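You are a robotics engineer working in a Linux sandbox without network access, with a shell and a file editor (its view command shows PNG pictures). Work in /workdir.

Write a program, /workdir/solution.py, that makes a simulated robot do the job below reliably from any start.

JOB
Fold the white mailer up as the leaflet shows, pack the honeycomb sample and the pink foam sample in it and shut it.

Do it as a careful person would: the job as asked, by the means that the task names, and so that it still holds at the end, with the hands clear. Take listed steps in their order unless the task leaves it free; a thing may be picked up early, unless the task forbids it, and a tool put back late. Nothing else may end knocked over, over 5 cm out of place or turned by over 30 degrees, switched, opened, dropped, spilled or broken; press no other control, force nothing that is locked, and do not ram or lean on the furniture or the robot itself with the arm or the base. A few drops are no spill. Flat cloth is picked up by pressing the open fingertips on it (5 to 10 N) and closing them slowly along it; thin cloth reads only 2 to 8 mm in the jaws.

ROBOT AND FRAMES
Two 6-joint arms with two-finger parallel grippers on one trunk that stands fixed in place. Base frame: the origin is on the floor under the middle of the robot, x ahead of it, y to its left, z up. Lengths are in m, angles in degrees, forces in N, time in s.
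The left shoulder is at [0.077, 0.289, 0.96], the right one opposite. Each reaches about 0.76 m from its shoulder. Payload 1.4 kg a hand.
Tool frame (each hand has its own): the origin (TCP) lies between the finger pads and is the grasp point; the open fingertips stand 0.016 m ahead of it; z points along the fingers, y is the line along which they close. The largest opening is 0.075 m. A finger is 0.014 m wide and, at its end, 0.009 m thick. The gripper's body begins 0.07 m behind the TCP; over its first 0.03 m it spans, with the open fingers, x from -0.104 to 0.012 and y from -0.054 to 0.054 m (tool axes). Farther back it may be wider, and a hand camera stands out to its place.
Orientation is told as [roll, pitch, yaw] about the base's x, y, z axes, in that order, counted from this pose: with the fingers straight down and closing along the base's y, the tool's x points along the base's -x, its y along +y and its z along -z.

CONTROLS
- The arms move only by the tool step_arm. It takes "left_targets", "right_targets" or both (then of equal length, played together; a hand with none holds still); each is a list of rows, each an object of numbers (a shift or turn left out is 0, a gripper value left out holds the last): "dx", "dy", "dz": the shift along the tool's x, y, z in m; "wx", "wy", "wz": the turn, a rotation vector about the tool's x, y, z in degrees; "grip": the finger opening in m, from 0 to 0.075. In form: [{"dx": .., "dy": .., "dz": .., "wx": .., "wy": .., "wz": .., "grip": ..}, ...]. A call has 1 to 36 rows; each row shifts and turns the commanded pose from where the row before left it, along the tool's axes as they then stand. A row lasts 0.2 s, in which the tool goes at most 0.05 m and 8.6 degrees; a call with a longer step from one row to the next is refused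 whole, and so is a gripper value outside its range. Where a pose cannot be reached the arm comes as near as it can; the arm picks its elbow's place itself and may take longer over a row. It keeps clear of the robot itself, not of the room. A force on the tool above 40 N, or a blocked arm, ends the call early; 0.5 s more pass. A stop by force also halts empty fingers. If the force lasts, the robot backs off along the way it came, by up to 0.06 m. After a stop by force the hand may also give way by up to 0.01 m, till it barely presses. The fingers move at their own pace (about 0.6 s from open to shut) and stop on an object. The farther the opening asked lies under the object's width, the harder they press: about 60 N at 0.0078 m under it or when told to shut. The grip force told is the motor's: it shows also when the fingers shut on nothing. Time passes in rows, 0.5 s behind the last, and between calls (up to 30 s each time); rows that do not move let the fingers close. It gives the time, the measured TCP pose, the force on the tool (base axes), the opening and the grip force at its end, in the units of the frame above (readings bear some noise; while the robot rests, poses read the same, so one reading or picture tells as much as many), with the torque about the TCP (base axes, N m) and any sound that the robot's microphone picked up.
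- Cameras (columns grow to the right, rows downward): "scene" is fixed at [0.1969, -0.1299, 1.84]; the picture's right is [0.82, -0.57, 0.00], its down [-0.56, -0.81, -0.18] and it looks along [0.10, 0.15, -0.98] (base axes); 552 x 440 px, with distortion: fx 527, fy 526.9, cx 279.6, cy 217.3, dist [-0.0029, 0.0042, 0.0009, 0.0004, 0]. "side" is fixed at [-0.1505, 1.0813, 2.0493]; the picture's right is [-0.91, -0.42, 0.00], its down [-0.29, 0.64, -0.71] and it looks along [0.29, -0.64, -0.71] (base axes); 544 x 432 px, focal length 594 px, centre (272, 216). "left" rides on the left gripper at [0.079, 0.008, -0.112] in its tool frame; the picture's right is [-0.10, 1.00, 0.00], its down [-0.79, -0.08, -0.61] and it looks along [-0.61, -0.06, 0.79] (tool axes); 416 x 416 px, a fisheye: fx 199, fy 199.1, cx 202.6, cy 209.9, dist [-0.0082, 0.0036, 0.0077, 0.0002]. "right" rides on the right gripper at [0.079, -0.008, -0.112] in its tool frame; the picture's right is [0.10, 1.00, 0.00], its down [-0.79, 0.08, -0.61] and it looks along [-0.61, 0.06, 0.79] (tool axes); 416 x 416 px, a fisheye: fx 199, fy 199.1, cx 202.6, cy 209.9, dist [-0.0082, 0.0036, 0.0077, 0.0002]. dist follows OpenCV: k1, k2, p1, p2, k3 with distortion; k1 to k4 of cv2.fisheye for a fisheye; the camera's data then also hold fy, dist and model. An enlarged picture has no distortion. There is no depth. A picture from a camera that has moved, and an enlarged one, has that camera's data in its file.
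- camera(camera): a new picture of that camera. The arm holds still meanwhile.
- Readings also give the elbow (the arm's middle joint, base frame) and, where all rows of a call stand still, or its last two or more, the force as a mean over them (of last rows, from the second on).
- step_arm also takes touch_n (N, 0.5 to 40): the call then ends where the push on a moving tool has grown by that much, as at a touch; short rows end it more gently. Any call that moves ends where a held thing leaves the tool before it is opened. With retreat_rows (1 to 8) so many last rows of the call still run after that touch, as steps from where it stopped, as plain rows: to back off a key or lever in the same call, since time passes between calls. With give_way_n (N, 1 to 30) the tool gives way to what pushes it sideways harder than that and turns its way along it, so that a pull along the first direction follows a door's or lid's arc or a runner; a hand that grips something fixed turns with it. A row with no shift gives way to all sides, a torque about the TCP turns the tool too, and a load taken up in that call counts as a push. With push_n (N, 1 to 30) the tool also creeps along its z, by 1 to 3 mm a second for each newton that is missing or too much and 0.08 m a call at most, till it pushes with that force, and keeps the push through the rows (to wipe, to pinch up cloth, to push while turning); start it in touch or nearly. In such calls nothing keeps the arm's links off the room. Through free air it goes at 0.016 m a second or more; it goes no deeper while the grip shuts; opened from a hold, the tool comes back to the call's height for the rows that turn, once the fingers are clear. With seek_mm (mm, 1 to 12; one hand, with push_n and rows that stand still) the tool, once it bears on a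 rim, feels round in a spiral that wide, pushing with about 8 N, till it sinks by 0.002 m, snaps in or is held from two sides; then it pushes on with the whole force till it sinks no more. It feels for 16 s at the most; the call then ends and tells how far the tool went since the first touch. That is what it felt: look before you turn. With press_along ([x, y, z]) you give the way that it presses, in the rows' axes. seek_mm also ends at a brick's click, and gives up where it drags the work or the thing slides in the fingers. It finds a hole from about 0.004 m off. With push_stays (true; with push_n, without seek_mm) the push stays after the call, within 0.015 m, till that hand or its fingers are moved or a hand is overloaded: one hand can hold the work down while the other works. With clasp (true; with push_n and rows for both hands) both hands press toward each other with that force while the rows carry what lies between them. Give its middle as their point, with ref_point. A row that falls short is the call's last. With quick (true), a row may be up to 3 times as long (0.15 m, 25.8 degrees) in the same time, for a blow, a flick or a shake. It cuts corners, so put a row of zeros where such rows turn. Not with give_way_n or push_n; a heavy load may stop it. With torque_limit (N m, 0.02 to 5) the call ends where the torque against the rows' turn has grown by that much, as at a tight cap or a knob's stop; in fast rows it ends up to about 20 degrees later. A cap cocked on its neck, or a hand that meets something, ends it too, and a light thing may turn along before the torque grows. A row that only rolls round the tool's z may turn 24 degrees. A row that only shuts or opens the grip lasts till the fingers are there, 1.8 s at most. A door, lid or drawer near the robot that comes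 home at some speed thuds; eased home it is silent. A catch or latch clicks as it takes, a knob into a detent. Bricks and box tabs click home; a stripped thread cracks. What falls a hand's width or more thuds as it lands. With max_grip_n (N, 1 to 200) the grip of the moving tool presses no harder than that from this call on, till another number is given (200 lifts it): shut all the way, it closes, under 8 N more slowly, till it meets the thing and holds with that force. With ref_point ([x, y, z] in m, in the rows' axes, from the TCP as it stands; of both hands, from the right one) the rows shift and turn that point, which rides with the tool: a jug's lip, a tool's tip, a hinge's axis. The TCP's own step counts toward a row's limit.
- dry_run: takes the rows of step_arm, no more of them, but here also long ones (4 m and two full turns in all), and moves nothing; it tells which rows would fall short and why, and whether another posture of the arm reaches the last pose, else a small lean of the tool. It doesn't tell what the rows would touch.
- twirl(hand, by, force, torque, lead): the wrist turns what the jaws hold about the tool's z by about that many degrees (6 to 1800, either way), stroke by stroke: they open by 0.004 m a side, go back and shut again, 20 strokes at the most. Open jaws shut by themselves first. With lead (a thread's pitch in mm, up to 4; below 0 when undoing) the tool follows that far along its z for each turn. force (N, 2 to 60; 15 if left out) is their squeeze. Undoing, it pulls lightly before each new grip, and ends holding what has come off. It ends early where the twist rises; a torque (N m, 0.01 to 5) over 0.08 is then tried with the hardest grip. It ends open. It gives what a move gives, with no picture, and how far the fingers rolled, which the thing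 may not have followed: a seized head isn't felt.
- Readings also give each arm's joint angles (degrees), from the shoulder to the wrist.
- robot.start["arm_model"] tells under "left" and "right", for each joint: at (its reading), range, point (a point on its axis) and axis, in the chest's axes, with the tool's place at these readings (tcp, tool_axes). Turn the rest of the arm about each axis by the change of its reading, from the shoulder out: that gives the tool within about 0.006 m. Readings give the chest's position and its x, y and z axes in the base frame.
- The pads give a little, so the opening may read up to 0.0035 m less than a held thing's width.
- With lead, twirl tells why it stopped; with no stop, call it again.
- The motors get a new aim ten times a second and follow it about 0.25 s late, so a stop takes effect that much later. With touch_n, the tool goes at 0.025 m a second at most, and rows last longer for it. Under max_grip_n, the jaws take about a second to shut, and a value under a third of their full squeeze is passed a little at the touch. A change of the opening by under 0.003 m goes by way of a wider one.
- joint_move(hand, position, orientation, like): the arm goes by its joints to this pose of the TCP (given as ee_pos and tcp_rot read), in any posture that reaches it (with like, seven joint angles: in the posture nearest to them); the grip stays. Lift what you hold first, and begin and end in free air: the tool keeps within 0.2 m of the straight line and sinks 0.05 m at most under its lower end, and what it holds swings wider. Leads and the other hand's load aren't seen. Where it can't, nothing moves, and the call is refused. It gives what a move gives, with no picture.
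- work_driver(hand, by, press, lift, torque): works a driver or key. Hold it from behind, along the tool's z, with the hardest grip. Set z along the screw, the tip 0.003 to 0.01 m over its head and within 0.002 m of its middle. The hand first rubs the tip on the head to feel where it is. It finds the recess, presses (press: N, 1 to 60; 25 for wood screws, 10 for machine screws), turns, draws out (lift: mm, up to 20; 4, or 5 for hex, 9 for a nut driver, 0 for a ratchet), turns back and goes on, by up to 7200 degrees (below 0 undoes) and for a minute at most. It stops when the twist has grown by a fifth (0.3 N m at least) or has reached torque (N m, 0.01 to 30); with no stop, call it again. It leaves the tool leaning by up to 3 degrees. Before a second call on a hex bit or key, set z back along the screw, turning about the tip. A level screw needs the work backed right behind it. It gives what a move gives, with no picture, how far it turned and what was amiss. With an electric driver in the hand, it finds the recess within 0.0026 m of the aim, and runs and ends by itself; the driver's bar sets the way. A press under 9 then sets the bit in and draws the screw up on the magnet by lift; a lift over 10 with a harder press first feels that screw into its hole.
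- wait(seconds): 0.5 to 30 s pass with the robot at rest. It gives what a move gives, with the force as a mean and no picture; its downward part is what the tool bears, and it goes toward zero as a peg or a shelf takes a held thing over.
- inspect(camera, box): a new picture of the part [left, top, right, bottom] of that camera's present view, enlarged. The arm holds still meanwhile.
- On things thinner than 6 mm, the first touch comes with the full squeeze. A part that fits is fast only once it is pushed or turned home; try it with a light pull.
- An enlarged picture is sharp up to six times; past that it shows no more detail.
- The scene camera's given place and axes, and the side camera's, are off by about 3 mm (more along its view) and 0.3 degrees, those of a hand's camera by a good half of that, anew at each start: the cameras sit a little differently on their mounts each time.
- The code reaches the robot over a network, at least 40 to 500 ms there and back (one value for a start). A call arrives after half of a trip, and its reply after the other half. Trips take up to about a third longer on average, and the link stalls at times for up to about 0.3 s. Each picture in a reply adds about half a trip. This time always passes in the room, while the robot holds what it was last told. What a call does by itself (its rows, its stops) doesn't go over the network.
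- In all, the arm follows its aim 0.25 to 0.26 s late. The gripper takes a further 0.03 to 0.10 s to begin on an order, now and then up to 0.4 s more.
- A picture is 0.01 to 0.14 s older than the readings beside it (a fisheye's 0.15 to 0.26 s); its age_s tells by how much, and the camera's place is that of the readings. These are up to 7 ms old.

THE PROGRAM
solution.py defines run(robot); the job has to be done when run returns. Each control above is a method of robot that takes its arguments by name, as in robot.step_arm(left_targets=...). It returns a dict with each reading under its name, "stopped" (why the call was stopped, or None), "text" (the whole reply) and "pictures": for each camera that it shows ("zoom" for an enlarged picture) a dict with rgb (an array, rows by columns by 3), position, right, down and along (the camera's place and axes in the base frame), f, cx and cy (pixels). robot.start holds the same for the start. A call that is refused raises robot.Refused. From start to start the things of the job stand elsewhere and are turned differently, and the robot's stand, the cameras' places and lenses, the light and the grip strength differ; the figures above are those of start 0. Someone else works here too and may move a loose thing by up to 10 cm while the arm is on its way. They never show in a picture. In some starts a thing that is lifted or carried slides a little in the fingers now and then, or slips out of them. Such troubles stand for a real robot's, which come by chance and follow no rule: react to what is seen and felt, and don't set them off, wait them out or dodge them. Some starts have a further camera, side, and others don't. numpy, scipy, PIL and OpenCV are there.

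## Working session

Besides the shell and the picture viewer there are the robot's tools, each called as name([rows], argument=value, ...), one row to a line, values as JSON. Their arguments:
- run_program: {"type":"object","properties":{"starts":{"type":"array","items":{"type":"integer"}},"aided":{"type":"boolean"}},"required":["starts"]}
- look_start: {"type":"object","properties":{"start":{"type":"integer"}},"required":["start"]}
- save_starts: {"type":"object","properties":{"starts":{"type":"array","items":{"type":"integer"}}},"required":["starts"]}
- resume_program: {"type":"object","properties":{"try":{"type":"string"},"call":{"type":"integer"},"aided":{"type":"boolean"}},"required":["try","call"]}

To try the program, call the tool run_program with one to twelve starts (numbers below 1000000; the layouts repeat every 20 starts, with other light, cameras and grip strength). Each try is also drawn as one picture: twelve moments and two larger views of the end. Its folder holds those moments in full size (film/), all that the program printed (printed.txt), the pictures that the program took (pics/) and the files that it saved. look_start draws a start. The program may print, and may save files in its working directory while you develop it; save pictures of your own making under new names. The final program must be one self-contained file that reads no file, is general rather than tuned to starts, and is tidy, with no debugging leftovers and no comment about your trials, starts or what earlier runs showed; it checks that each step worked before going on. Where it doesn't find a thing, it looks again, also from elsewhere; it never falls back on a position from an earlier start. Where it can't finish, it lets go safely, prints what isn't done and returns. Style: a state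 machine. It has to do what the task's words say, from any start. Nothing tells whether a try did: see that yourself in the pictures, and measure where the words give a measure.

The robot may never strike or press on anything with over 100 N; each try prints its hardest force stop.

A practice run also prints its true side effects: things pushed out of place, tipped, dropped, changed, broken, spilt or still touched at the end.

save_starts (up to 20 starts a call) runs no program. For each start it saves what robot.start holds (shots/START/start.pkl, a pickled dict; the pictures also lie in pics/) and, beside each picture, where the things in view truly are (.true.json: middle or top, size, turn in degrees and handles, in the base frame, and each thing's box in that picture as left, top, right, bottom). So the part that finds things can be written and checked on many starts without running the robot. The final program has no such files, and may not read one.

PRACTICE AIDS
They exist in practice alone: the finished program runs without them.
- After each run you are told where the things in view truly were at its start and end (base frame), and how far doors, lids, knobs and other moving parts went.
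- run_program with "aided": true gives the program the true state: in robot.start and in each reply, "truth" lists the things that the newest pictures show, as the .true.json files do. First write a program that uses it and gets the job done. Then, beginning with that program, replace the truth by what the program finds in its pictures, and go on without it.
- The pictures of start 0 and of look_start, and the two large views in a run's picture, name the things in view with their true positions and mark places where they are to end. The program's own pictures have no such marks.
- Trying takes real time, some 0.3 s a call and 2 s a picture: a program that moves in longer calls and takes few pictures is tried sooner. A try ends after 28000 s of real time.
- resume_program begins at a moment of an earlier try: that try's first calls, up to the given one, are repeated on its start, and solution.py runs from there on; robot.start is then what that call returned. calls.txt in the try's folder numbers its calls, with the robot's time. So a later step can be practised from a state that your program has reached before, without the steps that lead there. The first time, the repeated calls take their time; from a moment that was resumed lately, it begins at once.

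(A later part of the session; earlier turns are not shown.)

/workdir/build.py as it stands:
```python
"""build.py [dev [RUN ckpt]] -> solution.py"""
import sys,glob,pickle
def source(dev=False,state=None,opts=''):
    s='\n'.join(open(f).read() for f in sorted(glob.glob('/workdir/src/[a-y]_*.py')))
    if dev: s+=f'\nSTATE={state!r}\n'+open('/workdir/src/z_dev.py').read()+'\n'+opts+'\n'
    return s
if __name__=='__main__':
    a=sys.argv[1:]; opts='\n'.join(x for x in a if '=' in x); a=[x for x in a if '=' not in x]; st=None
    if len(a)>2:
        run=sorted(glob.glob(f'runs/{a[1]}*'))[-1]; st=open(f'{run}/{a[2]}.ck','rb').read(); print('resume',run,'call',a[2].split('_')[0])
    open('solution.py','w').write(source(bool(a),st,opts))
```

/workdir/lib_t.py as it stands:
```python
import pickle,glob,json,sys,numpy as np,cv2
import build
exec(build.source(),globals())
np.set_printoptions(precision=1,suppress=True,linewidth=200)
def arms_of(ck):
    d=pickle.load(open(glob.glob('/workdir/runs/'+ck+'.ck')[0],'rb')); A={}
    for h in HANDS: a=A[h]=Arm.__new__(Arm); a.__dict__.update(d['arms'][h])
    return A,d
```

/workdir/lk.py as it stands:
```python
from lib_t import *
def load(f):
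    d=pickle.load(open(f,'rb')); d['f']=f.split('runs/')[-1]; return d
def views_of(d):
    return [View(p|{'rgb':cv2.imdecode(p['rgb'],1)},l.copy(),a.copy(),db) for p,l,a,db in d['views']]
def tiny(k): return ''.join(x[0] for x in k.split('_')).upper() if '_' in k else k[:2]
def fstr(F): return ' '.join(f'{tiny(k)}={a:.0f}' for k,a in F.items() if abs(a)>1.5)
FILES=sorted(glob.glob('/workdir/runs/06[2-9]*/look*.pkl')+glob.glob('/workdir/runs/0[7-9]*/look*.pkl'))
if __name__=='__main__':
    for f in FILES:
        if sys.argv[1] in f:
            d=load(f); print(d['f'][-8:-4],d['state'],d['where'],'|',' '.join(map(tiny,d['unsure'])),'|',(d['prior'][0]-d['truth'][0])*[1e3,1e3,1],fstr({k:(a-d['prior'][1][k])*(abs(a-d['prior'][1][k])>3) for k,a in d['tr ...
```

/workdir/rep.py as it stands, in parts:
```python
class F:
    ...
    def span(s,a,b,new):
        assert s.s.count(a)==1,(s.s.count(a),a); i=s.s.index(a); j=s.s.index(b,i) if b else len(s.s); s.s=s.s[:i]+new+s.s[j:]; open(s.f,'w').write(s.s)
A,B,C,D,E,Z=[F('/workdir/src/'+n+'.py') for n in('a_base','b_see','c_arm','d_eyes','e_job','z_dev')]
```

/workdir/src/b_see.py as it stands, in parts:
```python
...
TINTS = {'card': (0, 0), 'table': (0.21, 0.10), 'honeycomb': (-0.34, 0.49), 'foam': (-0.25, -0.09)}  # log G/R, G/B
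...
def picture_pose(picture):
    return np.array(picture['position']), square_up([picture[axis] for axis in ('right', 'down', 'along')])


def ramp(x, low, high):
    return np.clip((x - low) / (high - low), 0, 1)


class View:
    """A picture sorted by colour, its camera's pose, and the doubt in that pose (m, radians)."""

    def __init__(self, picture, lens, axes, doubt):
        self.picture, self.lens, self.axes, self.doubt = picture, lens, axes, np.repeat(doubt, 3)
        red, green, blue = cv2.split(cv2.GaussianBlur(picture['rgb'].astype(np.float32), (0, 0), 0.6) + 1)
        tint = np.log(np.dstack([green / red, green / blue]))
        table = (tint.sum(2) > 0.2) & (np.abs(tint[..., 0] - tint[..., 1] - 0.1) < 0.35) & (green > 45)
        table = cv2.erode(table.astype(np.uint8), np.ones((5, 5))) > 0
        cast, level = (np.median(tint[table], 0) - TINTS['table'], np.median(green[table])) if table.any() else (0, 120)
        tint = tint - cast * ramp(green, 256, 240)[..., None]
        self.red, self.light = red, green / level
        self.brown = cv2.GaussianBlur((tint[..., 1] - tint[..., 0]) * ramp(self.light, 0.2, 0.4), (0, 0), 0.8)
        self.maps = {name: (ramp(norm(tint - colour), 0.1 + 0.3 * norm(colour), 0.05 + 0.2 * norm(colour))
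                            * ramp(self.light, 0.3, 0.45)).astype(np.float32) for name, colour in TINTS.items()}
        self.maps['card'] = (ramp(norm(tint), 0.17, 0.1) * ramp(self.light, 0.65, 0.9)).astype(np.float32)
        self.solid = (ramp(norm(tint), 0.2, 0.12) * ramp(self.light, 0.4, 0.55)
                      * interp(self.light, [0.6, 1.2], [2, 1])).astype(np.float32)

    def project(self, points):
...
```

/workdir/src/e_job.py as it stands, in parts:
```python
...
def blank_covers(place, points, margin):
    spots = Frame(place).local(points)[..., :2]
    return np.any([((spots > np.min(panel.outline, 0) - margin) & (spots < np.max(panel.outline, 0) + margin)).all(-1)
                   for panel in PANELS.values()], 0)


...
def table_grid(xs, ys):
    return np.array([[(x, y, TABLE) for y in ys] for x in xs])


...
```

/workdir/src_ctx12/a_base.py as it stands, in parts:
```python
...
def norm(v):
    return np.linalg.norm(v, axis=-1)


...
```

```bash
cd /workdir && cat > col0.py <<'EOF'
from lib_t import *
import os
def truth(n):
    T={}
    for c in ('scene','side','left','right'):
        f=f'shots/{n}/pics/000_{c}.true.json'
        if os.path.exists(f):
            for t in json.load(open(f))['things']: T.setdefault(t['name'],t)
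    return T
STARTS=sorted(int(s) for s in os.listdir('shots') if s.isdigit())
def pics(n): return pickle.load(open(f'shots/{n}/start.pkl','rb'))['pictures']
if __name__=='__main__':
  R=[]
  for n in STARTS:
    T=truth(n); P=pics(n); m=T['white mailer']; pose=np.r_[m['centre'][:2],m['yaw']]
    for c in ('scene','left','right'):
        p=P[c]; v=View(p,*picture_pose(p),(0,0)); rgb=cv2.GaussianBlur(p['rgb'].astype(np.float32),(0,0),1)+1
        G=table_grid(np.arange(.2,.58,.005),np.arange(-.3,.45,.005)).reshape(-1,3)
        px=v.project(G).round().astype(int); ok=(px>=0).all(1)&(px<rgb.shape[1::-1]).all(1)&(((G-v.lens)@v.axes)[:,2]>0)
        G,px=G[ok],px[ok]; col=rgb[px[:,1],px[:,0]]
        tint=np.log(col[:,1:2]/col[:,[0,2]]); lit=col.max(1)>50
        tb=lit&~blank_covers(pose,G,20); 
        if tb.sum()<50: continue
        s=tint[tb].sum(1); hi=np.percentile(s,90); sel=np.abs(s-hi)<.1
        t=np.median(tint[tb][sel],0); lv=np.median(col[tb][sel],0)
        cd=blank_covers(pose,G,-8)&(col[:,1]>lv[1]*.9)&(tint.sum(1)<t.sum()-.15)
        k=np.median(col[cd],0) if cd.sum()>20 else np.full(3,np.nan)
        R.append((n,c,*(t-TINTS['table']),*lv,*k,*(np.log(k[1]/k[[0,2]])-t+TINTS['table']),v.maps['table'].mean()))
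  pickle.dump(R,open('/tmp/col.pkl','wb'))
  A=np.array([r[2:] for r in R]); np.set_printoptions(precision=2)
  print(len(R)); print(np.nanpercentile(A,[0,2,10,50,90,98,100],axis=0))
  for r in sorted(R,key=lambda r:-norm(np.array(r[2:4])))[:25]: print(r[:2],np.array(r[2:]))
EOF
OMP_NUM_THREADS=1 python col0.py
```

```text
240
[[ -0.34  -0.12  65.92  81.57  67.88 140.43 138.42 132.8   -0.07  -0.05   0.  ]
 [ -0.1   -0.07  78.67  97.83  85.83 168.51 169.16 158.28  -0.03  -0.03   0.05]
 [ -0.07  -0.05  87.01 105.19  92.28 184.57 180.27 175.57  -0.02  -0.01   0.08]
 [ -0.02   0.01 102.24 124.25 110.61 213.43 208.56 205.86   0.     0.     0.19]
 [  0.02   0.06 122.67 145.48 131.41 249.38 243.02 239.07   0.02   0.02   0.29]
 [  0.06   0.09 136.65 166.17 153.14 255.57 255.61 255.58   0.04   0.03   0.33]
 [  0.18   0.27 152.28 182.8  167.27 255.69 255.69 255.69   0.06   0.07   0.36]]
(33, 'right') [ -0.34   0.27 111.86  98.91  67.88 229.57 169.32 132.8    0.03  -0.03   0.  ]
(1002, 'scene') [  0.18  -0.1   75.73 112.08 112.18 166.03 194.59 212.87  -0.02   0.01   0.33]
(16, 'scene') [ -0.15   0.08 136.51 145.47 120.34 242.52 222.7  202.2    0.06   0.01   0.31]
(1020, 'right') [ -0.08   0.12 100.24 114.39  92.02 221.68 204.64 184.8   -0.    -0.02   0.1 ]
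(1006, 'left') [ -0.08   0.11 106.85 122.75  99.42 217.5  204.16 185.41   0.01  -0.01   0.24]
(1031, 'left') [ -0.06   0.12 100.78 117.19  94.21 203.07 189.53 170.79  -0.01  -0.01   0.18]
(1019, 'left') [ -0.1    0.09  96.65 108.85  90.03 197.37 178.84 165.31  -0.    -0.01   0.19]
(1042, 'scene') [  0.06  -0.1  106.73 140.78 140.55 210.23 223.18 237.41  -0.     0.04   0.32]
(1009, 'scene') [  0.01  -0.12  92.99 115.85 118.1  195.53 198.26 217.58   0.     0.02   0.25]
(1030, 'scene') [ -0.11   0.05 112.76 125.45 108.3  231.89 212.22 201.     0.02   0.01   0.26]
(1056, 'scene') [ -0.11  -0.   131.17 145.12 131.47 231.39 221.64 217.02   0.06   0.03   0.31]
(1006, 'right') [ -0.06   0.09 126.18 145.5  120.51 252.79 242.   224.03   0.02  -0.01   0.13]
(19, 'left') [  0.08  -0.07  78.99 104.97 102.26 174.72 185.42 198.15  -0.02   0.01   0.16]
(1046, 'right') [ -0.06   0.09 113.   131.88 109.07 229.17 217.5  202.52   0.    -0.02   0.12]
(1016, 'scene') [ -0.1    0.03 101.35 112.99  99.4  192.36 180.6  171.75   0.04   0.02   0.29]
(10, 'scene') [ -0.09   0.04  99.4  111.57  97.28 195.09 182.56 172.68   0.03   0.02   0.23]
(1010, 'scene') [ -0.09   0.05 111.33 126.47 108.25 226.59 212.85 200.7    0.02   0.01   0.3 ]
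(1027, 'scene') [ -0.09  -0.04  95.76 108.75 101.53 205.53 191.07 194.29   0.02   0.02   0.26]
(1, 'right') [ -0.08   0.06  93.82 108.81  92.29 196.09 179.37 169.78  -0.01  -0.     0.19]
(1020, 'scene') [ -0.06   0.08  87.43 102.29  85.86 178.64 170.35 158.32   0.01  -0.     0.28]
(1023, 'left') [ -0.03   0.09 117.02 140.34 116.04 246.18 238.71 224.08  -0.    -0.03   0.19]
(16, 'right') [ -0.02   0.09 116.78 140.87 116.46 235.86 232.39 217.33   0.01  -0.02   0.09]
(14, 'right') [  0.07  -0.05  98.36 131.73 125.79 223.98 234.73 246.6   -0.03   0.     0.07]
(1049, 'scene') [ -0.07   0.05 102.76 117.57 100.9  219.95 207.73 196.01   0.02   0.     0.19]
(1007, 'scene') [ -0.07   0.06  90.78 104.34  89.23 195.77 184.89 174.53   0.01  -0.     0.26]
```

```bash
cd /workdir && cat > /tmp/p.py <<'EOF'
from rep import *
B.span("        red, green, blue = cv2.split(","        self.brown = cv2.GaussianBlur(","""        rgb, level = white_balanced(picture['rgb'])
        tint = tint_of(rgb)
        self.red, self.light = rgb[..., 0].copy(), rgb[..., 1] / level
""")
B("class View:","""def tint_of(rgb):
    return np.log(rgb[..., 1:2] / rgb[..., ::2])


def white_balanced(rgb):
    \"\"\"The picture without its colour cast, and the brightness of the table, which is the greenest thing in it.\"\"\"
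    coarse = cv2.GaussianBlur(rgb.astype(np.float32), (0, 0), 2)[::3, ::3] + 1
    coarse = coarse[(coarse[..., 1] > 45) & (coarse.max(2) < 250)]
    tints = tint_of(coarse)
    greenness = tints.sum(1) - np.maximum(np.abs(tints[:, 0] - tints[:, 1] - np.median(tints @ [1, -1])) - 0.3, 0)
    table = norm(tints - np.median(tints[greenness >= np.percentile(greenness, 94)], 0)) < 0.08
    to_red, to_blue = np.exp(np.median(tints[table], 0) - TINTS['table'])
    raw = cv2.GaussianBlur(rgb.astype(np.float32), (0, 0), 0.6) + 1
    rgb = raw * np.float32([to_red, 1, to_blue])
    return rgb + ramp(raw, 240, 254) * (rgb.max(2, keepdims=True) - rgb), np.median(coarse[table, 1])


class View:""")
EOF
cat rep.py; PYTHONPATH=.:$PYTHONPATH python /tmp/p.py; sed -n 14,50p src/b_see.py
```

```text
class F:
    def __init__(s,f): s.f=f; s.s=open(f).read()
    def __call__(s,a,b):
        assert s.s.count(a)==1,(s.s.count(a),a); s.s=s.s.replace(a,b); open(s.f,'w').write(s.s)
    def span(s,a,b,new):
        assert s.s.count(a)==1,(s.s.count(a),a); i=s.s.index(a); j=s.s.index(b,i) if b else len(s.s); s.s=s.s[:i]+new+s.s[j:]; open(s.f,'w').write(s.s)
A,B,C,D,E,Z=[F('/workdir/src/'+n+'.py') for n in('a_base','b_see','c_arm','d_eyes','e_job','z_dev')]


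def tint_of(rgb):
    return np.log(rgb[..., 1:2] / rgb[..., ::2])


def white_balanced(rgb):
    """The picture without its colour cast, and the brightness of the table, which is the greenest thing in it."""
    coarse = cv2.GaussianBlur(rgb.astype(np.float32), (0, 0), 2)[::3, ::3] + 1
    coarse = coarse[(coarse[..., 1] > 45) & (coarse.max(2) < 250)]
    tints = tint_of(coarse)
    greenness = tints.sum(1) - np.maximum(np.abs(tints[:, 0] - tints[:, 1] - np.median(tints @ [1, -1])) - 0.3, 0)
    table = norm(tints - np.median(tints[greenness >= np.percentile(greenness, 94)], 0)) < 0.08
    to_red, to_blue = np.exp(np.median(tints[table], 0) - TINTS['table'])
    raw = cv2.GaussianBlur(rgb.astype(np.float32), (0, 0), 0.6) + 1
    rgb = raw * np.float32([to_red, 1, to_blue])
    return rgb + ramp(raw, 240, 254) * (rgb.max(2, keepdims=True) - rgb), np.median(coarse[table, 1])


class View:
    """A picture sorted by colour, its camera's pose, and the doubt in that pose (m, radians)."""

    def __init__(self, picture, lens, axes, doubt):
        self.picture, self.lens, self.axes, self.doubt = picture, lens, axes, np.repeat(doubt, 3)
        rgb, level = white_balanced(picture['rgb'])
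        tint = tint_of(rgb)
        self.red, self.light = rgb[..., 0].copy(), rgb[..., 1] / level
        self.brown = cv2.GaussianBlur((tint[..., 1] - tint[..., 0]) * ramp(self.light, 0.2, 0.4), (0, 0), 0.8)
        self.maps = {name: (ramp(norm(tint - colour), 0.1 + 0.3 * norm(colour), 0.05 + 0.2 * norm(colour))
                            * ramp(self.light, 0.3, 0.45)).astype(np.float32) for name, colour in TINTS.items()}
        self.maps['card'] = (ramp(norm(tint), 0.17, 0.1) * ramp(self.light, 0.65, 0.9)).astype(np.float32)
        self.solid = (ramp(norm(tint), 0.2, 0.12) * ramp(self.light, 0.4, 0.55)
                      * interp(self.light, [0.6, 1.2], [2, 1])).astype(np.float32)

    def project(self, points):
        c, q = self.picture, (points - self.lens) @ self.axes
        if c.get('model') == 'fisheye':
```

```bash
cd /workdir && cat > col1.py <<'EOF'
from lib_t import *
from multiprocessing import Pool
cv2.setNumThreads(1)
def est(rgb,mode):
    coarse = cv2.GaussianBlur(rgb.astype(np.float32), (0, 0), 2)[::3, ::3] + 1
    coarse = coarse[(coarse[..., 1] > 45) & (coarse.max(2) < 250)]
    tints = tint_of(coarse); g=tints.sum(1)
    table = norm(tints - np.median(tints[g >= np.percentile(g, mode)], 0)) < 0.08
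    if not table.any(): return np.r_[9,9,9,0]
    return np.r_[np.median(tints[table], 0) - TINTS['table'],np.median(coarse[table,1]),table.mean()]
def old(rgb):
    red, green, blue = cv2.split(cv2.GaussianBlur(rgb.astype(np.float32), (0, 0), 0.6) + 1)
    tint = np.log(np.dstack([green / red, green / blue]))
    table = (tint.sum(2) > 0.2) & (np.abs(tint[..., 0] - tint[..., 1] - 0.1) < 0.35) & (green > 45)
    table = cv2.erode(table.astype(np.uint8), np.ones((5, 5))) > 0
    return np.r_[np.median(tint[table], 0) - TINTS['table'], np.median(green[table]),table.mean()] if table.any() else np.r_[0,0,120,0]
def one(f):
    rgb=cv2.imread(f)[...,::-1]; return f,old(rgb),est(rgb,94),est(rgb,97)
if __name__=='__main__':
    F=[f for f in sorted(glob.glob('runs/068*/pics/*.png')) if 'side' not in f]; print(len(F))
    R=Pool(2).map(one,F[::2]); pickle.dump(R,open('/tmp/col1.pkl','wb'))
    np.set_printoptions(precision=3)
    for k in (2,3):
        D=np.array([r[k]-r[1] for r in R if 'start33' not in r[0]]); print(np.percentile(D,[0,1,50,99,100],axis=0)); print(np.percentile([r[k][3] for r in R],[0,1,5,50]))
    print([(r[0][-14:],r[2]) for r in R if 'start33' in r[0] and 'right' in r[0]][:6])
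    for r in R:
        if norm(r[2][:2]-r[1][:2])>.025 and 'start33' not in r[0]: print(r)
EOF
time OMP_NUM_THREADS=1 python col1.py | cut -c1-300 | head -40
```

```text
1670
[[ -0.029  -0.026 -21.181  -0.022]
 [ -0.018  -0.019  -5.681   0.005]
 [ -0.001   0.     -0.806   0.062]
 [  0.006   0.005  14.167   0.299]
 [  0.009   0.009  27.067   0.394]]
[0.044 0.092 0.144 0.337]
[[ -0.026  -0.024 -28.67   -0.481]
 [ -0.017  -0.015  -8.271  -0.028]
 [ -0.      0.001  -0.91    0.053]
 [  0.01    0.009  11.91    0.243]
 [  0.014   0.026  26.317   0.335]]
[0.04  0.083 0.135 0.319]
[('/030_right.png', array([ -0.347,   0.262, 103.018,   0.423])), ('/035_right.png', array([ -0.332,   0.275, 101.886,   0.238])), ('/051_right.png', array([-0.341,  0.271, 97.993,  0.253])), ('/072_right.png', array([-0.346,  0.285, 83.035,  0.273])), ('/077_right.png', array([ -0.347,   0.262, 110
('runs/068_start24/pics/735_right.png', array([ -0.044,   0.016, 110.835,   0.021]), array([ -0.073,  -0.004, 104.532,   0.059]), array([ -0.07 ,  -0.001, 105.315,   0.054]))
('runs/068_start30/pics/270_zoom.png', array([-0.067, -0.001, 87.389,  0.11 ]), array([ -0.085,  -0.022, 104.332,   0.384]), array([-0.079, -0.016, 98.57 ,  0.261]))
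('runs/068_start30/pics/302_zoom.png', array([-0.068, -0.   , 85.609,  0.105]), array([ -0.085,  -0.022, 104.304,   0.369]), array([-0.08 , -0.017, 98.653,  0.267]))
('runs/068_start30/pics/331_zoom.png', array([-0.068,  0.003, 81.438,  0.128]), array([ -0.083,  -0.02 , 105.593,   0.38 ]), array([ -0.079,  -0.017, 103.93 ,   0.304]))
('runs/068_start30/pics/415_zoom.png', array([-0.069, -0.004, 92.551,  0.124]), array([ -0.086,  -0.024, 109.007,   0.506]), array([ -0.082,  -0.02 , 104.564,   0.378]))
('runs/068_start30/pics/439_zoom.png', array([-0.067, -0.002, 83.8  ,  0.1  ]), array([ -0.089,  -0.027, 110.868,   0.491]), array([ -0.087,  -0.026, 110.117,   0.436]))
('runs/068_start30/pics/617_zoom.png', array([-0.066, -0.004, 94.758,  0.092]), array([ -0.087,  -0.027, 108.207,   0.468]), array([ -0.082,  -0.022, 107.284,   0.332]))
('runs/068_start30/pics/666_zoom.png', array([-0.066, -0.003, 86.691,  0.087]), array([ -0.087,  -0.027, 111.492,   0.481]), array([ -0.083,  -0.023, 107.631,   0.35 ]))
('runs/068_start36/pics/492_right.png', array([ -0.055,   0.003, 141.544,   0.024]), array([ -0.076,  -0.016, 138.697,   0.078]), array([ -0.075,  -0.015, 138.818,   0.074]))
real	0m28.790s
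user	0m47.132s
sys	0m3.966s
```

```bash
cd /workdir && cat > /tmp/p.py <<'EOF'
from rep import *
B.span("    greenness = tints.sum(1) - np","    to_red, to_blue","""    greenest = np.median(tints[tints.sum(1) >= np.percentile(tints.sum(1), 96)], 0)
    distance = norm(tints - greenest)
    table = distance <= max(distance.min(), 0.08)
""")
EOF
PYTHONPATH=.:$PYTHONPATH python /tmp/p.py; time OMP_NUM_THREADS=1 python ev0.py ok /068 | cut -c1-200
```

```text
Still running in the background as job /tmp/bash_jobs.1000/ce3b484f65f4 (pid 6594).
```

```bash
cd /workdir && cat lg; W=200 ./lg 068_start11 fold_back fold_ears | head -70
```

```text
#!/bin/bash
# lg RUN from to  (drops side-wall angles unless ALL=1)
f=$(ls -d runs/$1 | tail -1)/log.txt
sed -n "/===== .* $2/,/===== .* ${3:-zzz}/p" $f | if [ -z "$ALL" ]; then sed -E 's/ (LBE|RBE|LFE|RFE|LO|RO|LT|RT|LI|RI)=[0-9-]+//g'; else cat; fi | cut -c1-${W:-190}
===== 171 fold_back t=340
174 press r[147 3 8] e[1 -2 -4] r0 f0 g0.3/46 ba=30 fr=83 | [-0.3 -1.1] 0.0
175 press r[149 2 2] e[3 -3 -4] r1 f14 g0.3/45 ba=30 fr=83 | [-0.3 -1.1] 0.0
   search [0.318, 0.183, -82.562] 0.55 pink [ 181.5 -428.   148.7] 0.748 0
   track 0.024 0.59
  ERR [ 0.3 -0.6  0. ] 
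179 LOOK [318.7 184.1 -83. ] fr=84 ba=30 tu=2
180 fold_back l[19 247 91] e[-1 -5 -5] r1 f0 g0.0/42 ba=25 fr=83 li=-2 | [-0.7 -0.2] -0.1
182 fold_back l[21 -108 106] e[0 -3 -2] r1 f2 g0.0/43 ba=27 fr=83 li=-2 | [-0.6 -0.2] -0.1
183 waited ba=27 fr=83 li=-2 | [-0.7 -0.2] -0.0
184 fold_back l[21 133 192] e[1 1 0] r0 f0 g0.0/42 ba=27 fr=83 li=-2 | [-0.7 -0.1] -0.1
185 fold_back l[-191 126 190] e[-1 0 0] r0 f0 g0.0/42 ba=27 fr=83 li=-2 | [-0.8 -0.2] -0.0
186 unpress r[142 8 41] e[-3 2 5] r1 f0 g0.3/46 ba=28 fr=83 li=-2 ba=28 | [-0.8 0.5] -0.0
187 home l[-229 -10 131] e[2 0 1] r0 f0 g0.0/42 r[228 -10 129] e[-2 0 -1] r0 f0 g0.3/45 ba=28 fr=83 li=-2 ba=28 | [-0.9 0.5] -0.0
   search [0.344, 0.185, -85.357] 0.27 pink [ 156.1 -430.3  151.5] 0.748 0
   track 0.024 0.16
   search [0.343, 0.187, -85.269] 0.26 pink [ 157.  -431.7  151.4] 0.748 0
   track 0.15 0.05
TROUBLE the mailer is not to be seen
195 back_off l[-258 -16 195] e[1 1 0] r0 f0 g0.0/42 ba=28 fr=83 li=-2 ba=28 | [-0.9 0.5] -0.0
196 home l[-229 -8 129] e[1 1 -1] r0 f0 g0.0/42 ba=28 fr=83 li=-2 ba=28 | [-0.9 0.5] -0.0
197 back_off r[258 -16 194] e[-1 1 -1] r0 f0 g0.3/45 ba=28 fr=83 li=-2 ba=28 | [-0.9 0.5] -0.0
198 home r[231 -12 129] e[1 -2 -1] r0 f0 g0.3/45 ba=28 fr=83 li=-2 ba=28 | [-0.9 0.5] -0.0
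199 recover l[-229 -9 128] e[1 1 -1] r0 f0 g0.0/43 r[231 -12 129] e[1 -2 -1] r0 f0 g0.3/45 ba=28 fr=83 li=-2 ba=28 | [-0.9 0.5] -0.0
   search [0.344, 0.189, -86.246] 0.26 pink [ 155.7 -434.3  152.4] 0.748 0
   track 0.024 0.8
  ERR [ 0.1 -0.1 -0. ] 
203 LOOK [319.2 185.  -83.1] ba=28 fr=83 ba=30 li=-2
===== 203 fold_back t=412
206 press r[146 4 10] e[0 -1 -2] r0 f0 g0.3/45 ba=29 fr=83 li=-2 | [0. -1.] 0.0
207 press r[149 2 3] e[3 -3 -3] r1 f14 g0.3/45 ba=29 fr=83 li=-2 | [0. -1.] 0.0
   search [0.317, 0.183, -83.127] 0.54 pink [ 182.3 -427.6  149.3] 0.748 0
   track 0.024 0.58
  ERR [ 0.3 -0.5  0. ] 
211 LOOK [318.5 184.3 -83.1] fr=84 ba=28 tu=2
212 fold_back l[18 245 77] e[-2 -11 -12] r2 f0 g0.0/42 ba=22 fr=83 li=-2 | [-0.6 -0.2] -0.0
214 fold_back l[22 -109 106] e[1 -4 -2] r1 f2 g0.0/42 ba=27 fr=83 li=-2 | [-0.6 -0.2] -0.0
215 waited ba=27 fr=83 li=-2 | [-0.7 -0.2] -0.0
216 fold_back l[20 131 190] e[0 0 -2] r0 f0 g0.0/42 ba=27 fr=83 li=-2 | [-0.6 -0.2] -0.0
217 fold_back l[-192 124 189] e[-2 -1 -1] r0 f0 g0.0/42 ba=27 fr=83 li=-2 | [-0.6 -0.3] 0.0
218 unpress r[140 6 43] e[-5 1 7] r1 f0 g0.3/46 ba=28 fr=83 li=-2 ba=28 | [-1.4 0.5] -0.1
219 home l[-230 -10 130] e[0 0 0] r0 f0 g0.0/42 r[229 -10 131] e[-1 0 1] r0 f0 g0.3/45 ba=28 fr=83 li=-2 ba=28 | [-1.3 0.6] -0.1
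   search [0.343, 0.184, -85.544] 0.27 pink [ 156.7 -428.7  151.7] 0.748 0
   track 0.024 0.15
   search [0.343, 0.183, -85.278] 0.26 pink [ 157.1 -428.2  151.4] 0.748 0
   track 0.15 0.07
TROUBLE the mailer is not to be seen
227 back_off l[-261 -15 195] e[-1 1 0] r0 f0 g0.0/42 ba=28 fr=83 li=-2 ba=28 | [-1.3 0.6] -0.1
228 home l[-230 -11 131] e[1 -1 1] r0 f0 g0.0/42 ba=28 fr=83 li=-2 ba=28 | [-1.3 0.6] -0.1
229 back_off r[258 -16 198] e[-1 1 1] r0 f0 g0.3/45 ba=28 fr=83 li=-2 ba=28 | [-1.3 0.6] -0.1
230 home r[231 -10 128] e[1 0 -2] r0 f0 g0.3/45 ba=28 fr=83 li=-2 ba=28 | [-1.3 0.6] -0.1
231 recover l[-229 -10 131] e[1 -1 1] r0 f0 g0.0/43 r[231 -10 128] e[1 0 -2] r0 f0 g0.3/45 ba=28 fr=83 li=-2 ba=28 | [-1.3 0.6] -0.1
   search [0.343, 0.192, -86.433] 0.26 pink [ 156.3 -437.1  152.6] 0.748 0
   track 0.024 0.8
  ERR [ 0.3 -0.4 -0.1] 
235 LOOK [319.2 185.3 -83.2] ba=28 fr=84 ba=29 li=-2
===== 235 fold_back t=489
238 press r[147 2 9] e[1 -3 -3] r1 f0 g0.3/45 ba=29 fr=83 li=-2 | [-0.4 -1. ] 0.1
239 press r[149 1 2] e[3 -4 -4] r1 f14 g0.3/45 ba=29 fr=83 li=-2 | [-0.4 -1.1] 0.1
   search [0.318, 0.184, -83.39] 0.54 pink [ 181.3 -429.3  149.5] 0.748 0
   track 0.024 0.59
  ERR [ 0.4 -0.8 -0.1] 
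243 LOOK [318.5 184.9 -83.2] fr=84 ba=29
244 fold_back l[18 247 79] e[-2 -9 -9] r2 f0 g0.0/42 ba=22 fr=83 li=-2 | [-0.8 -0.3] 0.0
246 fold_back l[22 -108 108] e[1 -3 0] r1 f2 g0.0/43 ba=27 fr=83 li=-2 | [-0.9 -0.3] 0.1
247 waited ba=27 fr=83 li=-2 | [-0.9 -0.3] 0.1
248 fold_back l[22 132 192] e[1 0 1] r0 f0 g0.0/43 ba=27 fr=83 li=-2 | [-0.9 -0.3] 0.1
249 fold_back l[-191 127 191] e[-1 2 1] r0 f0 g0.0/42 ba=27 fr=83 li=-2 | [-0.9 -0.3] 0.1
250 unpress r[142 8 42] e[-3 3 6] r1 f0 g0.3/45 ba=28 fr=83 li=-2 ba=28 | [-1.1 0.4] -0.0
251 home l[-230 -9 131] e[0 0 1] r0 f0 g0.0/42 r[230 -9 130] e[0 1 0] r0 f0 g0.3/45 ba=28 fr=83 li=-2 ba=28 | [-1.1 0.4] -0.1
```

```bash
cd /workdir && cat src/c_arm.py; grep -n -A3 "^21[1-3]\b" runs/068_start11/calls.txt | cut -c1-400 | head -20
```

```text
# ---------------------------------------------------------------- the arms

JOINTS = [0, 1, 3, 4, 5, 6]                             # the readings list a fixed joint too
TIP = np.array([0, 0, 0.016])                           # fingertips in the tool frame
STIFFNESS = np.array([80, 80, 80, 10, 10, 10.0])        # N m per radian of lag behind the command
PLAY = np.radians([0.37, 0.18, 0.05, 0.46, 0.7, 0.6])   # friction, as lag
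PLAY_PER_NM = np.radians([0, 0.135, 0.19, 0.35, 0.6, 0])
DROOP = np.radians([0, 0, 0.3, 0, 0.12, 0])
FLEX_PER_NM = np.radians([0, 0.045, 0, 0.4, 0.38, 0])   # give between a motor and its link
SLACK_LOADED = np.radians([0, 0.06, 0, 0.11, 0.11, 0.03])
SLACK_MOVING = np.radians([0.13, 0.06, 0, 0.04, 0.07, 0.06])
MARGINS = np.radians([[3, 3, 33, 3, 3, 3], [-3] * 6])   # kept from the joints' lower and upper ends
HAND_TIPS = np.array([(79, 0, -128), (-85, 35, -105), (-85, -35, -105), (-45, 0, -200)]) / 1000   # camera, body, wrist
HAND_BULK = np.array([[(-58, -48, -86), (58, 48, 20)], [(-110, -60, -216), (100, 60, -86)]]) / 1000   # with a sample
TRUNK_CORNER = 0.169, 0.845                             # x and z within which the hands may not be sent
BRISK = dict(step=30, swing=8)


class Trouble(Exception):
    """A step cannot go on as planned."""


def read_pose(reply, hand):
    R = Rotation.from_euler('xyz', reply[hand + '_tcp_rot'], degrees=True).as_matrix() @ FINGERS_DOWN
    return np.array(reply[hand + '_ee_pos']), R


class Arm:
    """Kinematics of one arm, with its calibration and a model of its soft, sticking joints."""

    def __init__(self, start, hand):
        self.hand = hand
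        model = start['arm_model'][hand]
        chest, origin = np.array(start['chest axes']).T, np.array(start['chest position'])
        self.zero = np.radians(model['at'])[JOINTS]
        self.limits = np.radians(model['range'])[JOINTS].T
        self.points = np.array(model['point'])[JOINTS] @ chest.T + origin
        self.axes = unit(np.array(model['axis'])[JOINTS] @ chest.T)
        self.tcp = chest @ model['tcp'] + origin, chest @ square_up(model['tool_axes'])
        p, R = read_pose(start, hand)
        lens, view = picture_pose(start['pictures'][hand])
        self.mount = R.T @ (lens - p), R.T @ view
        self.errors = np.zeros(18)      # joint zeros, camera mount (shift, turn), arm's foot (shift, turn)
        self.heading = np.zeros(6)      # the way each joint moved last
        self.trim = np.zeros(6)
        self.read(start)
        self.restart()

    def read(self, reply):
        self.angles = reply[self.hand + '_joint angles']
        self.q = self.reading(*read_pose(reply, self.hand))
        self.opening, self.squeeze = reply[self.hand + '_grip_width'] * 1000, reply[self.hand + '_gripper_force']

    def reading(self, p, R):
        return self.inverse(p, R, np.radians(self.angles)[JOINTS], self.limits)[0] - SLACK_MOVING * self.heading

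    def restart(self):
        """Takes the present posture as the one wanted, with no load."""
        self.wanted, self.reversal, self.sent = self.q.copy(), self.q.copy(), self.q.copy()
        self.heading, self.load, self.grip = np.zeros(6), np.zeros(6), None
        self.command = self.chain(self.q)[:2]

    def chain(self, q):
        """TCP pose by the readings, and the joints' points and axes."""
        R, t = np.eye(3), np.zeros(3)
        points, axes = np.zeros((6, 3)), np.zeros((6, 3))
        for j in range(6):
            points[j], axes[j] = R @ self.points[j] + t, R @ self.axes[j]
            R = R @ rot(self.axes[j] * (q[j] - self.zero[j]))
            t = points[j] - R @ self.points[j]
        return R @ self.tcp[0] + t, R @ self.tcp[1], points, axes

    def jacobian(self, q):
        p, R, points, axes = self.chain(q)
        return np.hstack([np.cross(axes, p + R @ TIP - points), axes]).T

    def inverse(self, p, R, q, limits):
        """Readings for a TCP pose, and the miss. At a joint's limit the tool leans, so that the tips keep their place."""
        low, high = limits
        q = np.clip(q, low, high)
        for _ in range(30):
            at, axes_now, points, axes = self.chain(q)
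            tip = at + axes_now @ TIP
            miss = np.r_[p + R @ TIP - tip, 0.05 * rotvec(R @ axes_now.T)]
            J = np.hstack([np.cross(axes, tip - points), 0.05 * axes]).T
            for _ in range(2):
                step = np.linalg.solve(J.T @ J + 1e-6 * np.eye(6), J.T @ miss)
                J[:, ((q <= low) & (step < 0)) | ((q >= high) & (step > 0))] = 0
            if np.abs(step).max() < 1e-4:
                break
            q = np.clip(q + step * min(1, 0.3 / np.abs(step).max()), low, high)
        return q, norm(miss)

    def weight(self, q):
        """The torque of the links' weight at each joint."""
        p, R, points, axes = self.chain(q)
        torque = np.zeros(6)
        for last, mass, centre in ((1, 1.0, points[2]), (2, 0.6, (points[2] + points[3]) / 2), (3, 0.5, points[4]),
                                   (5, 0.8, p + R @ [-0.035, 0, -0.11])):
            arms = (centre - points)[:last + 1]
            torque[:last + 1] += 9.81 * mass * (axes[:last + 1, 1] * arms[:, 0] - axes[:last + 1, 0] * arms[:, 1])
        return torque

    def bend(self, q):
        torque = self.weight(q)
        return FLEX_PER_NM * torque + SLACK_LOADED * np.tanh(torque / 0.03)

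    def true_tcp(self, bent, errors):
        p, R = self.chain(bent + errors[:6])[:2]
        foot = rot(errors[15:])
        return self.points[0] + errors[12:15] + foot @ (p - self.points[0]), foot @ R

    def tip(self, q=None):
        """True place of the fingertips and the tool's axes."""
        q = self.q if q is None else q
        p, R = self.true_tcp(q + self.bend(q), self.errors)
        return p + R @ TIP, R

    def lens(self, bent, errors):
        """True place and axes of the hand's camera."""
        p, R = self.true_tcp(bent, errors)
        return p + R @ (self.mount[0] + errors[6:9]), R @ rot(errors[9:12]) @ self.mount[1]

    def posture_in(self, picture):
        lens, view = picture_pose(picture)
        R = view @ self.mount[1].T
        q = self.reading(lens - R @ self.mount[0], R)
        return q + self.bend(q)

    def solve(self, p, R, seed=None):
        """Readings at which the fingertips are truly at this pose, and by how much they would miss it."""
        seed = self.wanted if seed is None else seed
        foot = rot(self.errors[15:])
        tcp = self.points[0] + foot.T @ (p - R @ TIP - self.errors[12:15] - self.points[0])
        q, miss = self.inverse(tcp, foot.T @ R, seed + self.errors[:6], self.limits + MARGINS + self.errors[:6])
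        return q - self.errors[:6] - self.bend(q), miss

    def reaches(self, ways):
        """Whether these waypoints can be reached in turn, clear of the trunk."""
        q = self.wanted
        for target in ways:
            q, miss = self.solve(target.p, target.R, q)
            off_trunk = ((target.p + HAND_TIPS @ target.R.T)[:, ::2] - TRUNK_CORNER).max(1).min()
            if miss > 1e-3 or off_trunk < 0.03:
                return False
        return True

    def bearing(self, p):
        """Direction in degrees and distance from the arm's foot to a point."""
        x, y = (p - self.points[0])[:2]
        return np.degrees(np.arctan2(y, x)), np.hypot(x, y)

    def aim(self, q, load):
        """The pose to command so that the joints come to q while the fingertips exert this load."""
        moved = q - self.reversal
        going = (moved * self.heading > 0) | (np.abs(moved) > 0.001)
        self.heading[going], self.reversal[going] = np.sign(moved[going]), q[going]
        self.wanted, self.load = q, load
        torque = self.jacobian(q).T @ load
        play = PLAY + PLAY_PER_NM * np.abs(torque - self.weight(q))
        lead = play * self.heading - DROOP + self.trim + torque / STIFFNESS
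        self.sent = np.clip(q + lead, self.limits[0] + 0.01, self.limits[1] - 0.01)
        return self.chain(self.sent)[:2]

    def force_for(self, shift):
        """The force at the fingertips that bends the joints by this shift."""
        J = self.jacobian(self.q)[:3]
        return np.linalg.solve(J / STIFFNESS @ J.T + 0.001 * np.eye(3), shift)


class Rig:
    """Moves both arms along waypoints."""

    def __init__(self, robot):
        self.robot = robot
        self.arms = {hand: Arm(robot.start, hand) for hand in HANDS}
        self.clicks = 0

    def call(self, control, **arguments):
        try:
            reply = getattr(self.robot, control)(**arguments)
        except self.robot.Refused as refusal:
            raise Trouble(f'{control} was refused: {refusal}') from refusal
        if 'left_ee_pos' in reply:
            for arm in self.arms.values():
                arm.read(reply)
        self.clicks += 'click' in reply['text']
        return reply

    def wait(self, seconds):
        self.call('wait', seconds=seconds)

    def grip(self, hand, mm, newtons=200):
        reply = self.call('step_arm', max_grip_n=newtons, **{hand + '_targets': [{'grip': mm / 1000}] + [{}] * 5})
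        if reply['stopped'] or 'out of reach' in reply['text']:
            self.resend()
        self.arms[hand].grip = mm

    def resend(self):
        """Sets the commanded poses outright; rows count from them, and a stop resets them."""
        for _ in range(3):
            if not any([self.set_command(arm)['stopped'] for arm in self.arms.values()]):
                return
        raise Trouble('the arms are held back')

    def set_command(self, arm):
        (p, R), arm.grip = arm.command, None
        angles = Rotation.from_matrix(R @ FINGERS_DOWN).as_euler('xyz', degrees=True).tolist()
        return self.call('joint_move', hand=arm.hand, position=p.tolist(), orientation=angles, like=list(arm.angles))

    def restart(self):
        for arm in self.arms.values():
            arm.restart()
        self.resend()

    def rows_to(self, hand, pose, grip, count):
        arm = self.arms[hand]
        (p0, R0), (p, R) = arm.command, pose
        twist = rotvec(R0.T @ R) / count
        rows = [dict(zip(('dx', 'dy', 'dz', 'wx', 'wy', 'wz'),
                         np.r_[(R0 @ rot(twist * i)).T @ (p - p0) / count, np.degrees(twist)].tolist()))
                for i in range(count)]
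        if grip is not None and grip != arm.grip:
            rows[0]['grip'], arm.grip = float(grip) / 1000, grip
        arm.command = pose
        return rows

    def rows_needed(self, hand, pose):
        p0, R0 = self.arms[hand].command
        return max(1, int(np.ceil(max(norm(pose[0] - p0) / 0.048, norm(rotvec(R0.T @ pose[1])) / 0.146))))

    def send(self, plan, rest):
        """Plays a list of {hand: (commanded pose, grip)}. Card that yields in the jaws counts as lost and ends a
        call; the move then goes on from there."""
        done = stops = 0
        while done < len(plan):
            rows, source = {hand: [] for hand in plan[0]}, []
            while done < len(plan):
                count = max(self.rows_needed(hand, pose) for hand, (pose, _) in plan[done].items())
                if source and len(source) + count + rest > 36:
                    break
                for hand, (pose, grip) in plan[done].items():
                    rows[hand] += self.rows_to(hand, pose, grip, count)
                source += [done] * count
                done += 1
            still = [{}] * (rest if done == len(plan) else 0)
            reply = self.call('step_arm', **{hand + '_targets': rows[hand] + still for hand in rows})
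            if reply['stopped']:
                stops += 1
                if 'held' not in reply['stopped'] or stops > 4:
                    raise Trouble(reply['stopped'])
                row = next(int(word) for word in reply['stopped'].split() if word.isdigit())
                done = source[min(row, len(source)) - 1]
                for hand, (pose, _) in plan[max(done - 1, 0)].items():
                    self.arms[hand].command = pose
                self.resend()
            elif 'out of reach' in reply['text']:
                raise Trouble('a pose was out of reach')

    def move_both(self, paths, step=20, swing=5, rest=2):
        """Moves the hands together, at most step mm and swing degrees a row, and rests some rows at the end."""
        plan = []
        for i in range(max(map(len, paths.values()))):
            legs, count = {}, 1
            for hand, path in paths.items():
                arm, end = self.arms[hand], path[min(i, len(path) - 1)]
                p, R = arm.tip(arm.wanted)
                twist = rotvec(R.T @ end.R)
                legs[hand] = p, R, arm.load, twist, end
                count = max(count, norm(end.p - p) * 1000 / step, np.degrees(norm(twist)) / swing,
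                            norm((end.load - arm.load)[:3]) / 3)
            for k in np.linspace(0, 1, int(np.ceil(count - 0.01)) + 1)[1:]:
                plan.append({})
                for hand, (p, R, load, twist, end) in legs.items():
                    arm = self.arms[hand]
                    q, miss = arm.solve(p + (end.p - p) * k, R @ rot(twist * k))
                    if miss > 0.02:
                        raise Trouble('a pose is out of reach')
                    plan[-1][hand] = arm.aim(q, load + (end.load - load) * k), end.grip
        self.send(plan, rest)

    def move(self, hand, *path, **pace):
        self.move_both({hand: path}, **pace)

    def settle(self, hand, within=1.5):
        """Works off what friction has left of a move through free air."""
        arm = self.arms[hand]
        for _ in range(2):
            if norm(arm.tip()[0] - arm.tip(arm.wanted)[0]) * 1000 < within:
                break
            miss = arm.wanted - arm.q
            short = (np.abs(miss) > 0.002) & (miss * arm.heading > 0)
            past = (np.abs(miss) > 0.002) & ~short
            arm.trim[short] = np.clip(arm.trim + miss, -0.026, 0.026)[short]
            arm.heading[past], arm.trim[past] = np.sign(miss[past]), 0
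            self.send([{hand: (arm.aim(arm.wanted, arm.load), None)}], 2)
        arm.trim[:] = 0

    def follow(self, hand, way_at, stations, most, within, step=5):
        """Pushes along a path against a springy load, adding force (up to most) wherever the fingers lag."""
        arm, extra = self.arms[hand], np.zeros(3)
        for station in stations:
            for _ in range(4):
                target = way_at(station)
                force = target.load[:3] + extra
                force *= min(1, most / (norm(force) + 1e-9))
                self.move(hand, target.pushing(force), step=step)
                miss = target.p - arm.tip()[0]
                extra = force - target.load[:3] + 0.6 * arm.force_for(miss)
                if norm(miss) * 1000 < within:
                    break


211:211 426.2 s inspect
212:212 434.3 s step_arm
213:213 441.9 s step_arm
214-214 443.2 s step_arm
215-215 455.8 s wait
216-216 460.0 s step_arm
```

```bash
cd /workdir && for r in 068_start11 068_start35 067_start14; do grep -E "fold_back l\[.* 2[0-9][0-9] " runs/$r/log.txt; done; echo; grep -hE "fold_back l\[.* 2[0-9][0-9] " runs/06[78]*/log.txt | cut -c1-120; cat /tmp/bash_jobs.1000/ce3b484f65f4/stdout
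```

```text
180 fold_back l[19 247 91] e[-1 -5 -5] r1 f0 g0.0/42 ba=25 fr=83 li=-2 | [-0.7 -0.2] -0.1
212 fold_back l[18 245 77] e[-2 -11 -12] r2 f0 g0.0/42 ba=22 fr=83 li=-2 | [-0.6 -0.2] -0.0
244 fold_back l[18 247 79] e[-2 -9 -9] r2 f0 g0.0/42 ba=22 fr=83 li=-2 | [-0.8 -0.3] 0.0
265 fold_back l[20 289 5] e[0 7 34] r2 f0 g0.0/43 ba=8 fr=83 li=-4 | [-1.6 -0.9] 0.3
172 fold_back l[20 254 83] e[0 -3 -4] r1 f0 g0.2/36 RFE=-8 LFE=-8 fr=86 ba=23 li=-2 | [-0.2 0.2] 0.0
193 fold_back l[21 279 -1] e[1 -3 26] r1 f0 g0.2/37 RFE=-8 LFE=-8 fr=86 ba=4 li=-3 | [0.1 -0. ] 0.1
161 fold_back l[19 259 72] e[-1 -2 -6] r1 f0 g0.0/39 fr=86 RFE=-10 LFE=-10 ba=20 li=-2 | [-0.1 0.5] 0.0
182 fold_back l[20 277 -2] e[0 -4 30] r1 f0 g0.0/39 fr=86 RFE=-10 LFE=-10 ba=4 li=-3 | [0.1 0.3] -0.0

176 fold_back l[20 262 75] e[0 0 -2] r1 f0 g0.0/39 ba=23 fr=86 RFE=-11 LFE=-11 | [-0.4 -0.1] -0.0
189 fold_back l[19 254 94] e[-1 1 -1] r0 f0 g0.0/39 fr=85 ba=30 | [-0.1 0.1] 0.1
159 fold_back l[20 261 73] e[0 -1 -2] r1 f0 g0.1/41 ba=22 fr=86 RFE=-11 LFE=-11 | [-0.2 -0.1] -0.0
161 fold_back l[19 259 72] e[-1 -2 -6] r1 f0 g0.0/39 fr=86 RFE=-10 LFE=-10 ba=20 li=-2 | [-0.1 0.5] 0.0
182 fold_back l[20 277 -2] e[0 -4 30] r1 f0 g0.0/39 fr=86 RFE=-10 LFE=-10 ba=4 li=-3 | [0.1 0.3] -0.0
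148 fold_back l[19 261 76] e[-1 0 -2] r0 f0 g0.0/35 LFE=-9 fr=87 ba=23 RFE=-9 | [-0.4 0.6] 0.1
171 fold_back l[19 252 93] e[-1 0 -2] r1 f0 g0.2/34 fr=85 ba=27 | [-0.1 0.1] -0.1
171 fold_back l[19 261 79] e[-1 1 -1] r0 f0 g0.1/42 ba=24 LFE=-9 fr=86 RFE=-9 | [-0.6 0.2] 0.1
160 fold_back l[19 256 89] e[-1 1 -1] r0 f0 g0.0/42 fr=85 ba=28 | [-0.3 0.2] -0.0
148 fold_back l[19 260 79] e[-1 0 -2] r0 f0 g0.0/38 ba=24 LFE=-10 fr=86 RFE=-10 | [-0.7 -0.2] 0.1
157 fold_back l[19 260 77] e[-1 -1 -2] r0 f0 g0.1/39 ba=23 RFE=-10 LFE=-10 fr=86 | [-0.3 -0.3] 0.1
214 fold_back l[18 263 74] e[-2 0 -1] r0 f0 g0.2/42 ba=22 LFE=-11 fr=86 RFE=-11 | [-0.4 -0.2] -0.1
180 fold_back l[19 247 91] e[-1 -5 -5] r1 f0 g0.0/42 ba=25 fr=83 li=-2 | [-0.7 -0.2] -0.1
212 fold_back l[18 245 77] e[-2 -11 -12] r2 f0 g0.0/42 ba=22 fr=83 li=-2 | [-0.6 -0.2] -0.0
244 fold_back l[18 247 79] e[-2 -9 -9] r2 f0 g0.0/42 ba=22 fr=83 li=-2 | [-0.8 -0.3] 0.0
265 fold_back l[20 289 5] e[0 7 34] r2 f0 g0.0/43 ba=8 fr=83 li=-4 | [-1.6 -0.9] 0.3
178 fold_back l[18 259 82] e[-2 1 -1] r0 f0 g0.0/43 ba=24 fr=86 RFE=-10 LFE=-10 | [-0.4 -0.1] 0.1
168 fold_back l[20 253 90] e[0 -1 -1] r0 f0 g0.0/36 RFE=-3 LFE=-3 fr=85 ba=28 | [0.1 0.3] -0.1
169 fold_back l[20 249 101] e[0 0 -1] r0 f0 g0.1/39 fr=85 ba=29 | [-0.3 -0. ] -0.1
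170 fold_back l[20 256 86] e[-1 0 -3] r0 f0 g0.0/39 fr=85 ba=28 | [-0.7 -0.8] -0.0
239 fold_back l[20 262 76] e[0 0 -2] r0 f0 g0.0/42 ba=23 fr=87 LFE=-11 RFE=-11 | [-0.5 -0.2] 0.1
186 fold_back l[19 260 75] e[-1 -1 -2] r1 f0 g0.0/39 fr=86 RFE=-10 LFE=-10 ba=23 | [-0.4 -0.4] -0.0
181 fold_back l[19 262 69] e[-1 -1 -5] r1 f0 g0.1/39 fr=86 LFE=-10 RFE=-10 ba=22 | [-0.2 -0.3] 0.0
172 fold_back l[20 254 83] e[0 -3 -4] r1 f0 g0.2/36 RFE=-8 LFE=-8 fr=86 ba=23 li=-2 | [-0.2 0.2] 0.0
193 fold_back l[21 279 -1] e[1 -3 26] r1 f0 g0.2/37 RFE=-8 LFE=-8 fr=86 ba=4 li=-3 | [0.1 -0. ] 0.1
192 fold_back l[20 257 83] e[0 3 -9] r1 f0 g0.0/34 fr=85 ba=25 | [-0.5 0.3] -0.1
168 fold_back l[19 259 80] e[-1 -1 -2] r0 f0 g0.1/40 LFE=-8 fr=86 RFE=-8 ba=25 | [0.4 0.5] 0.2
```

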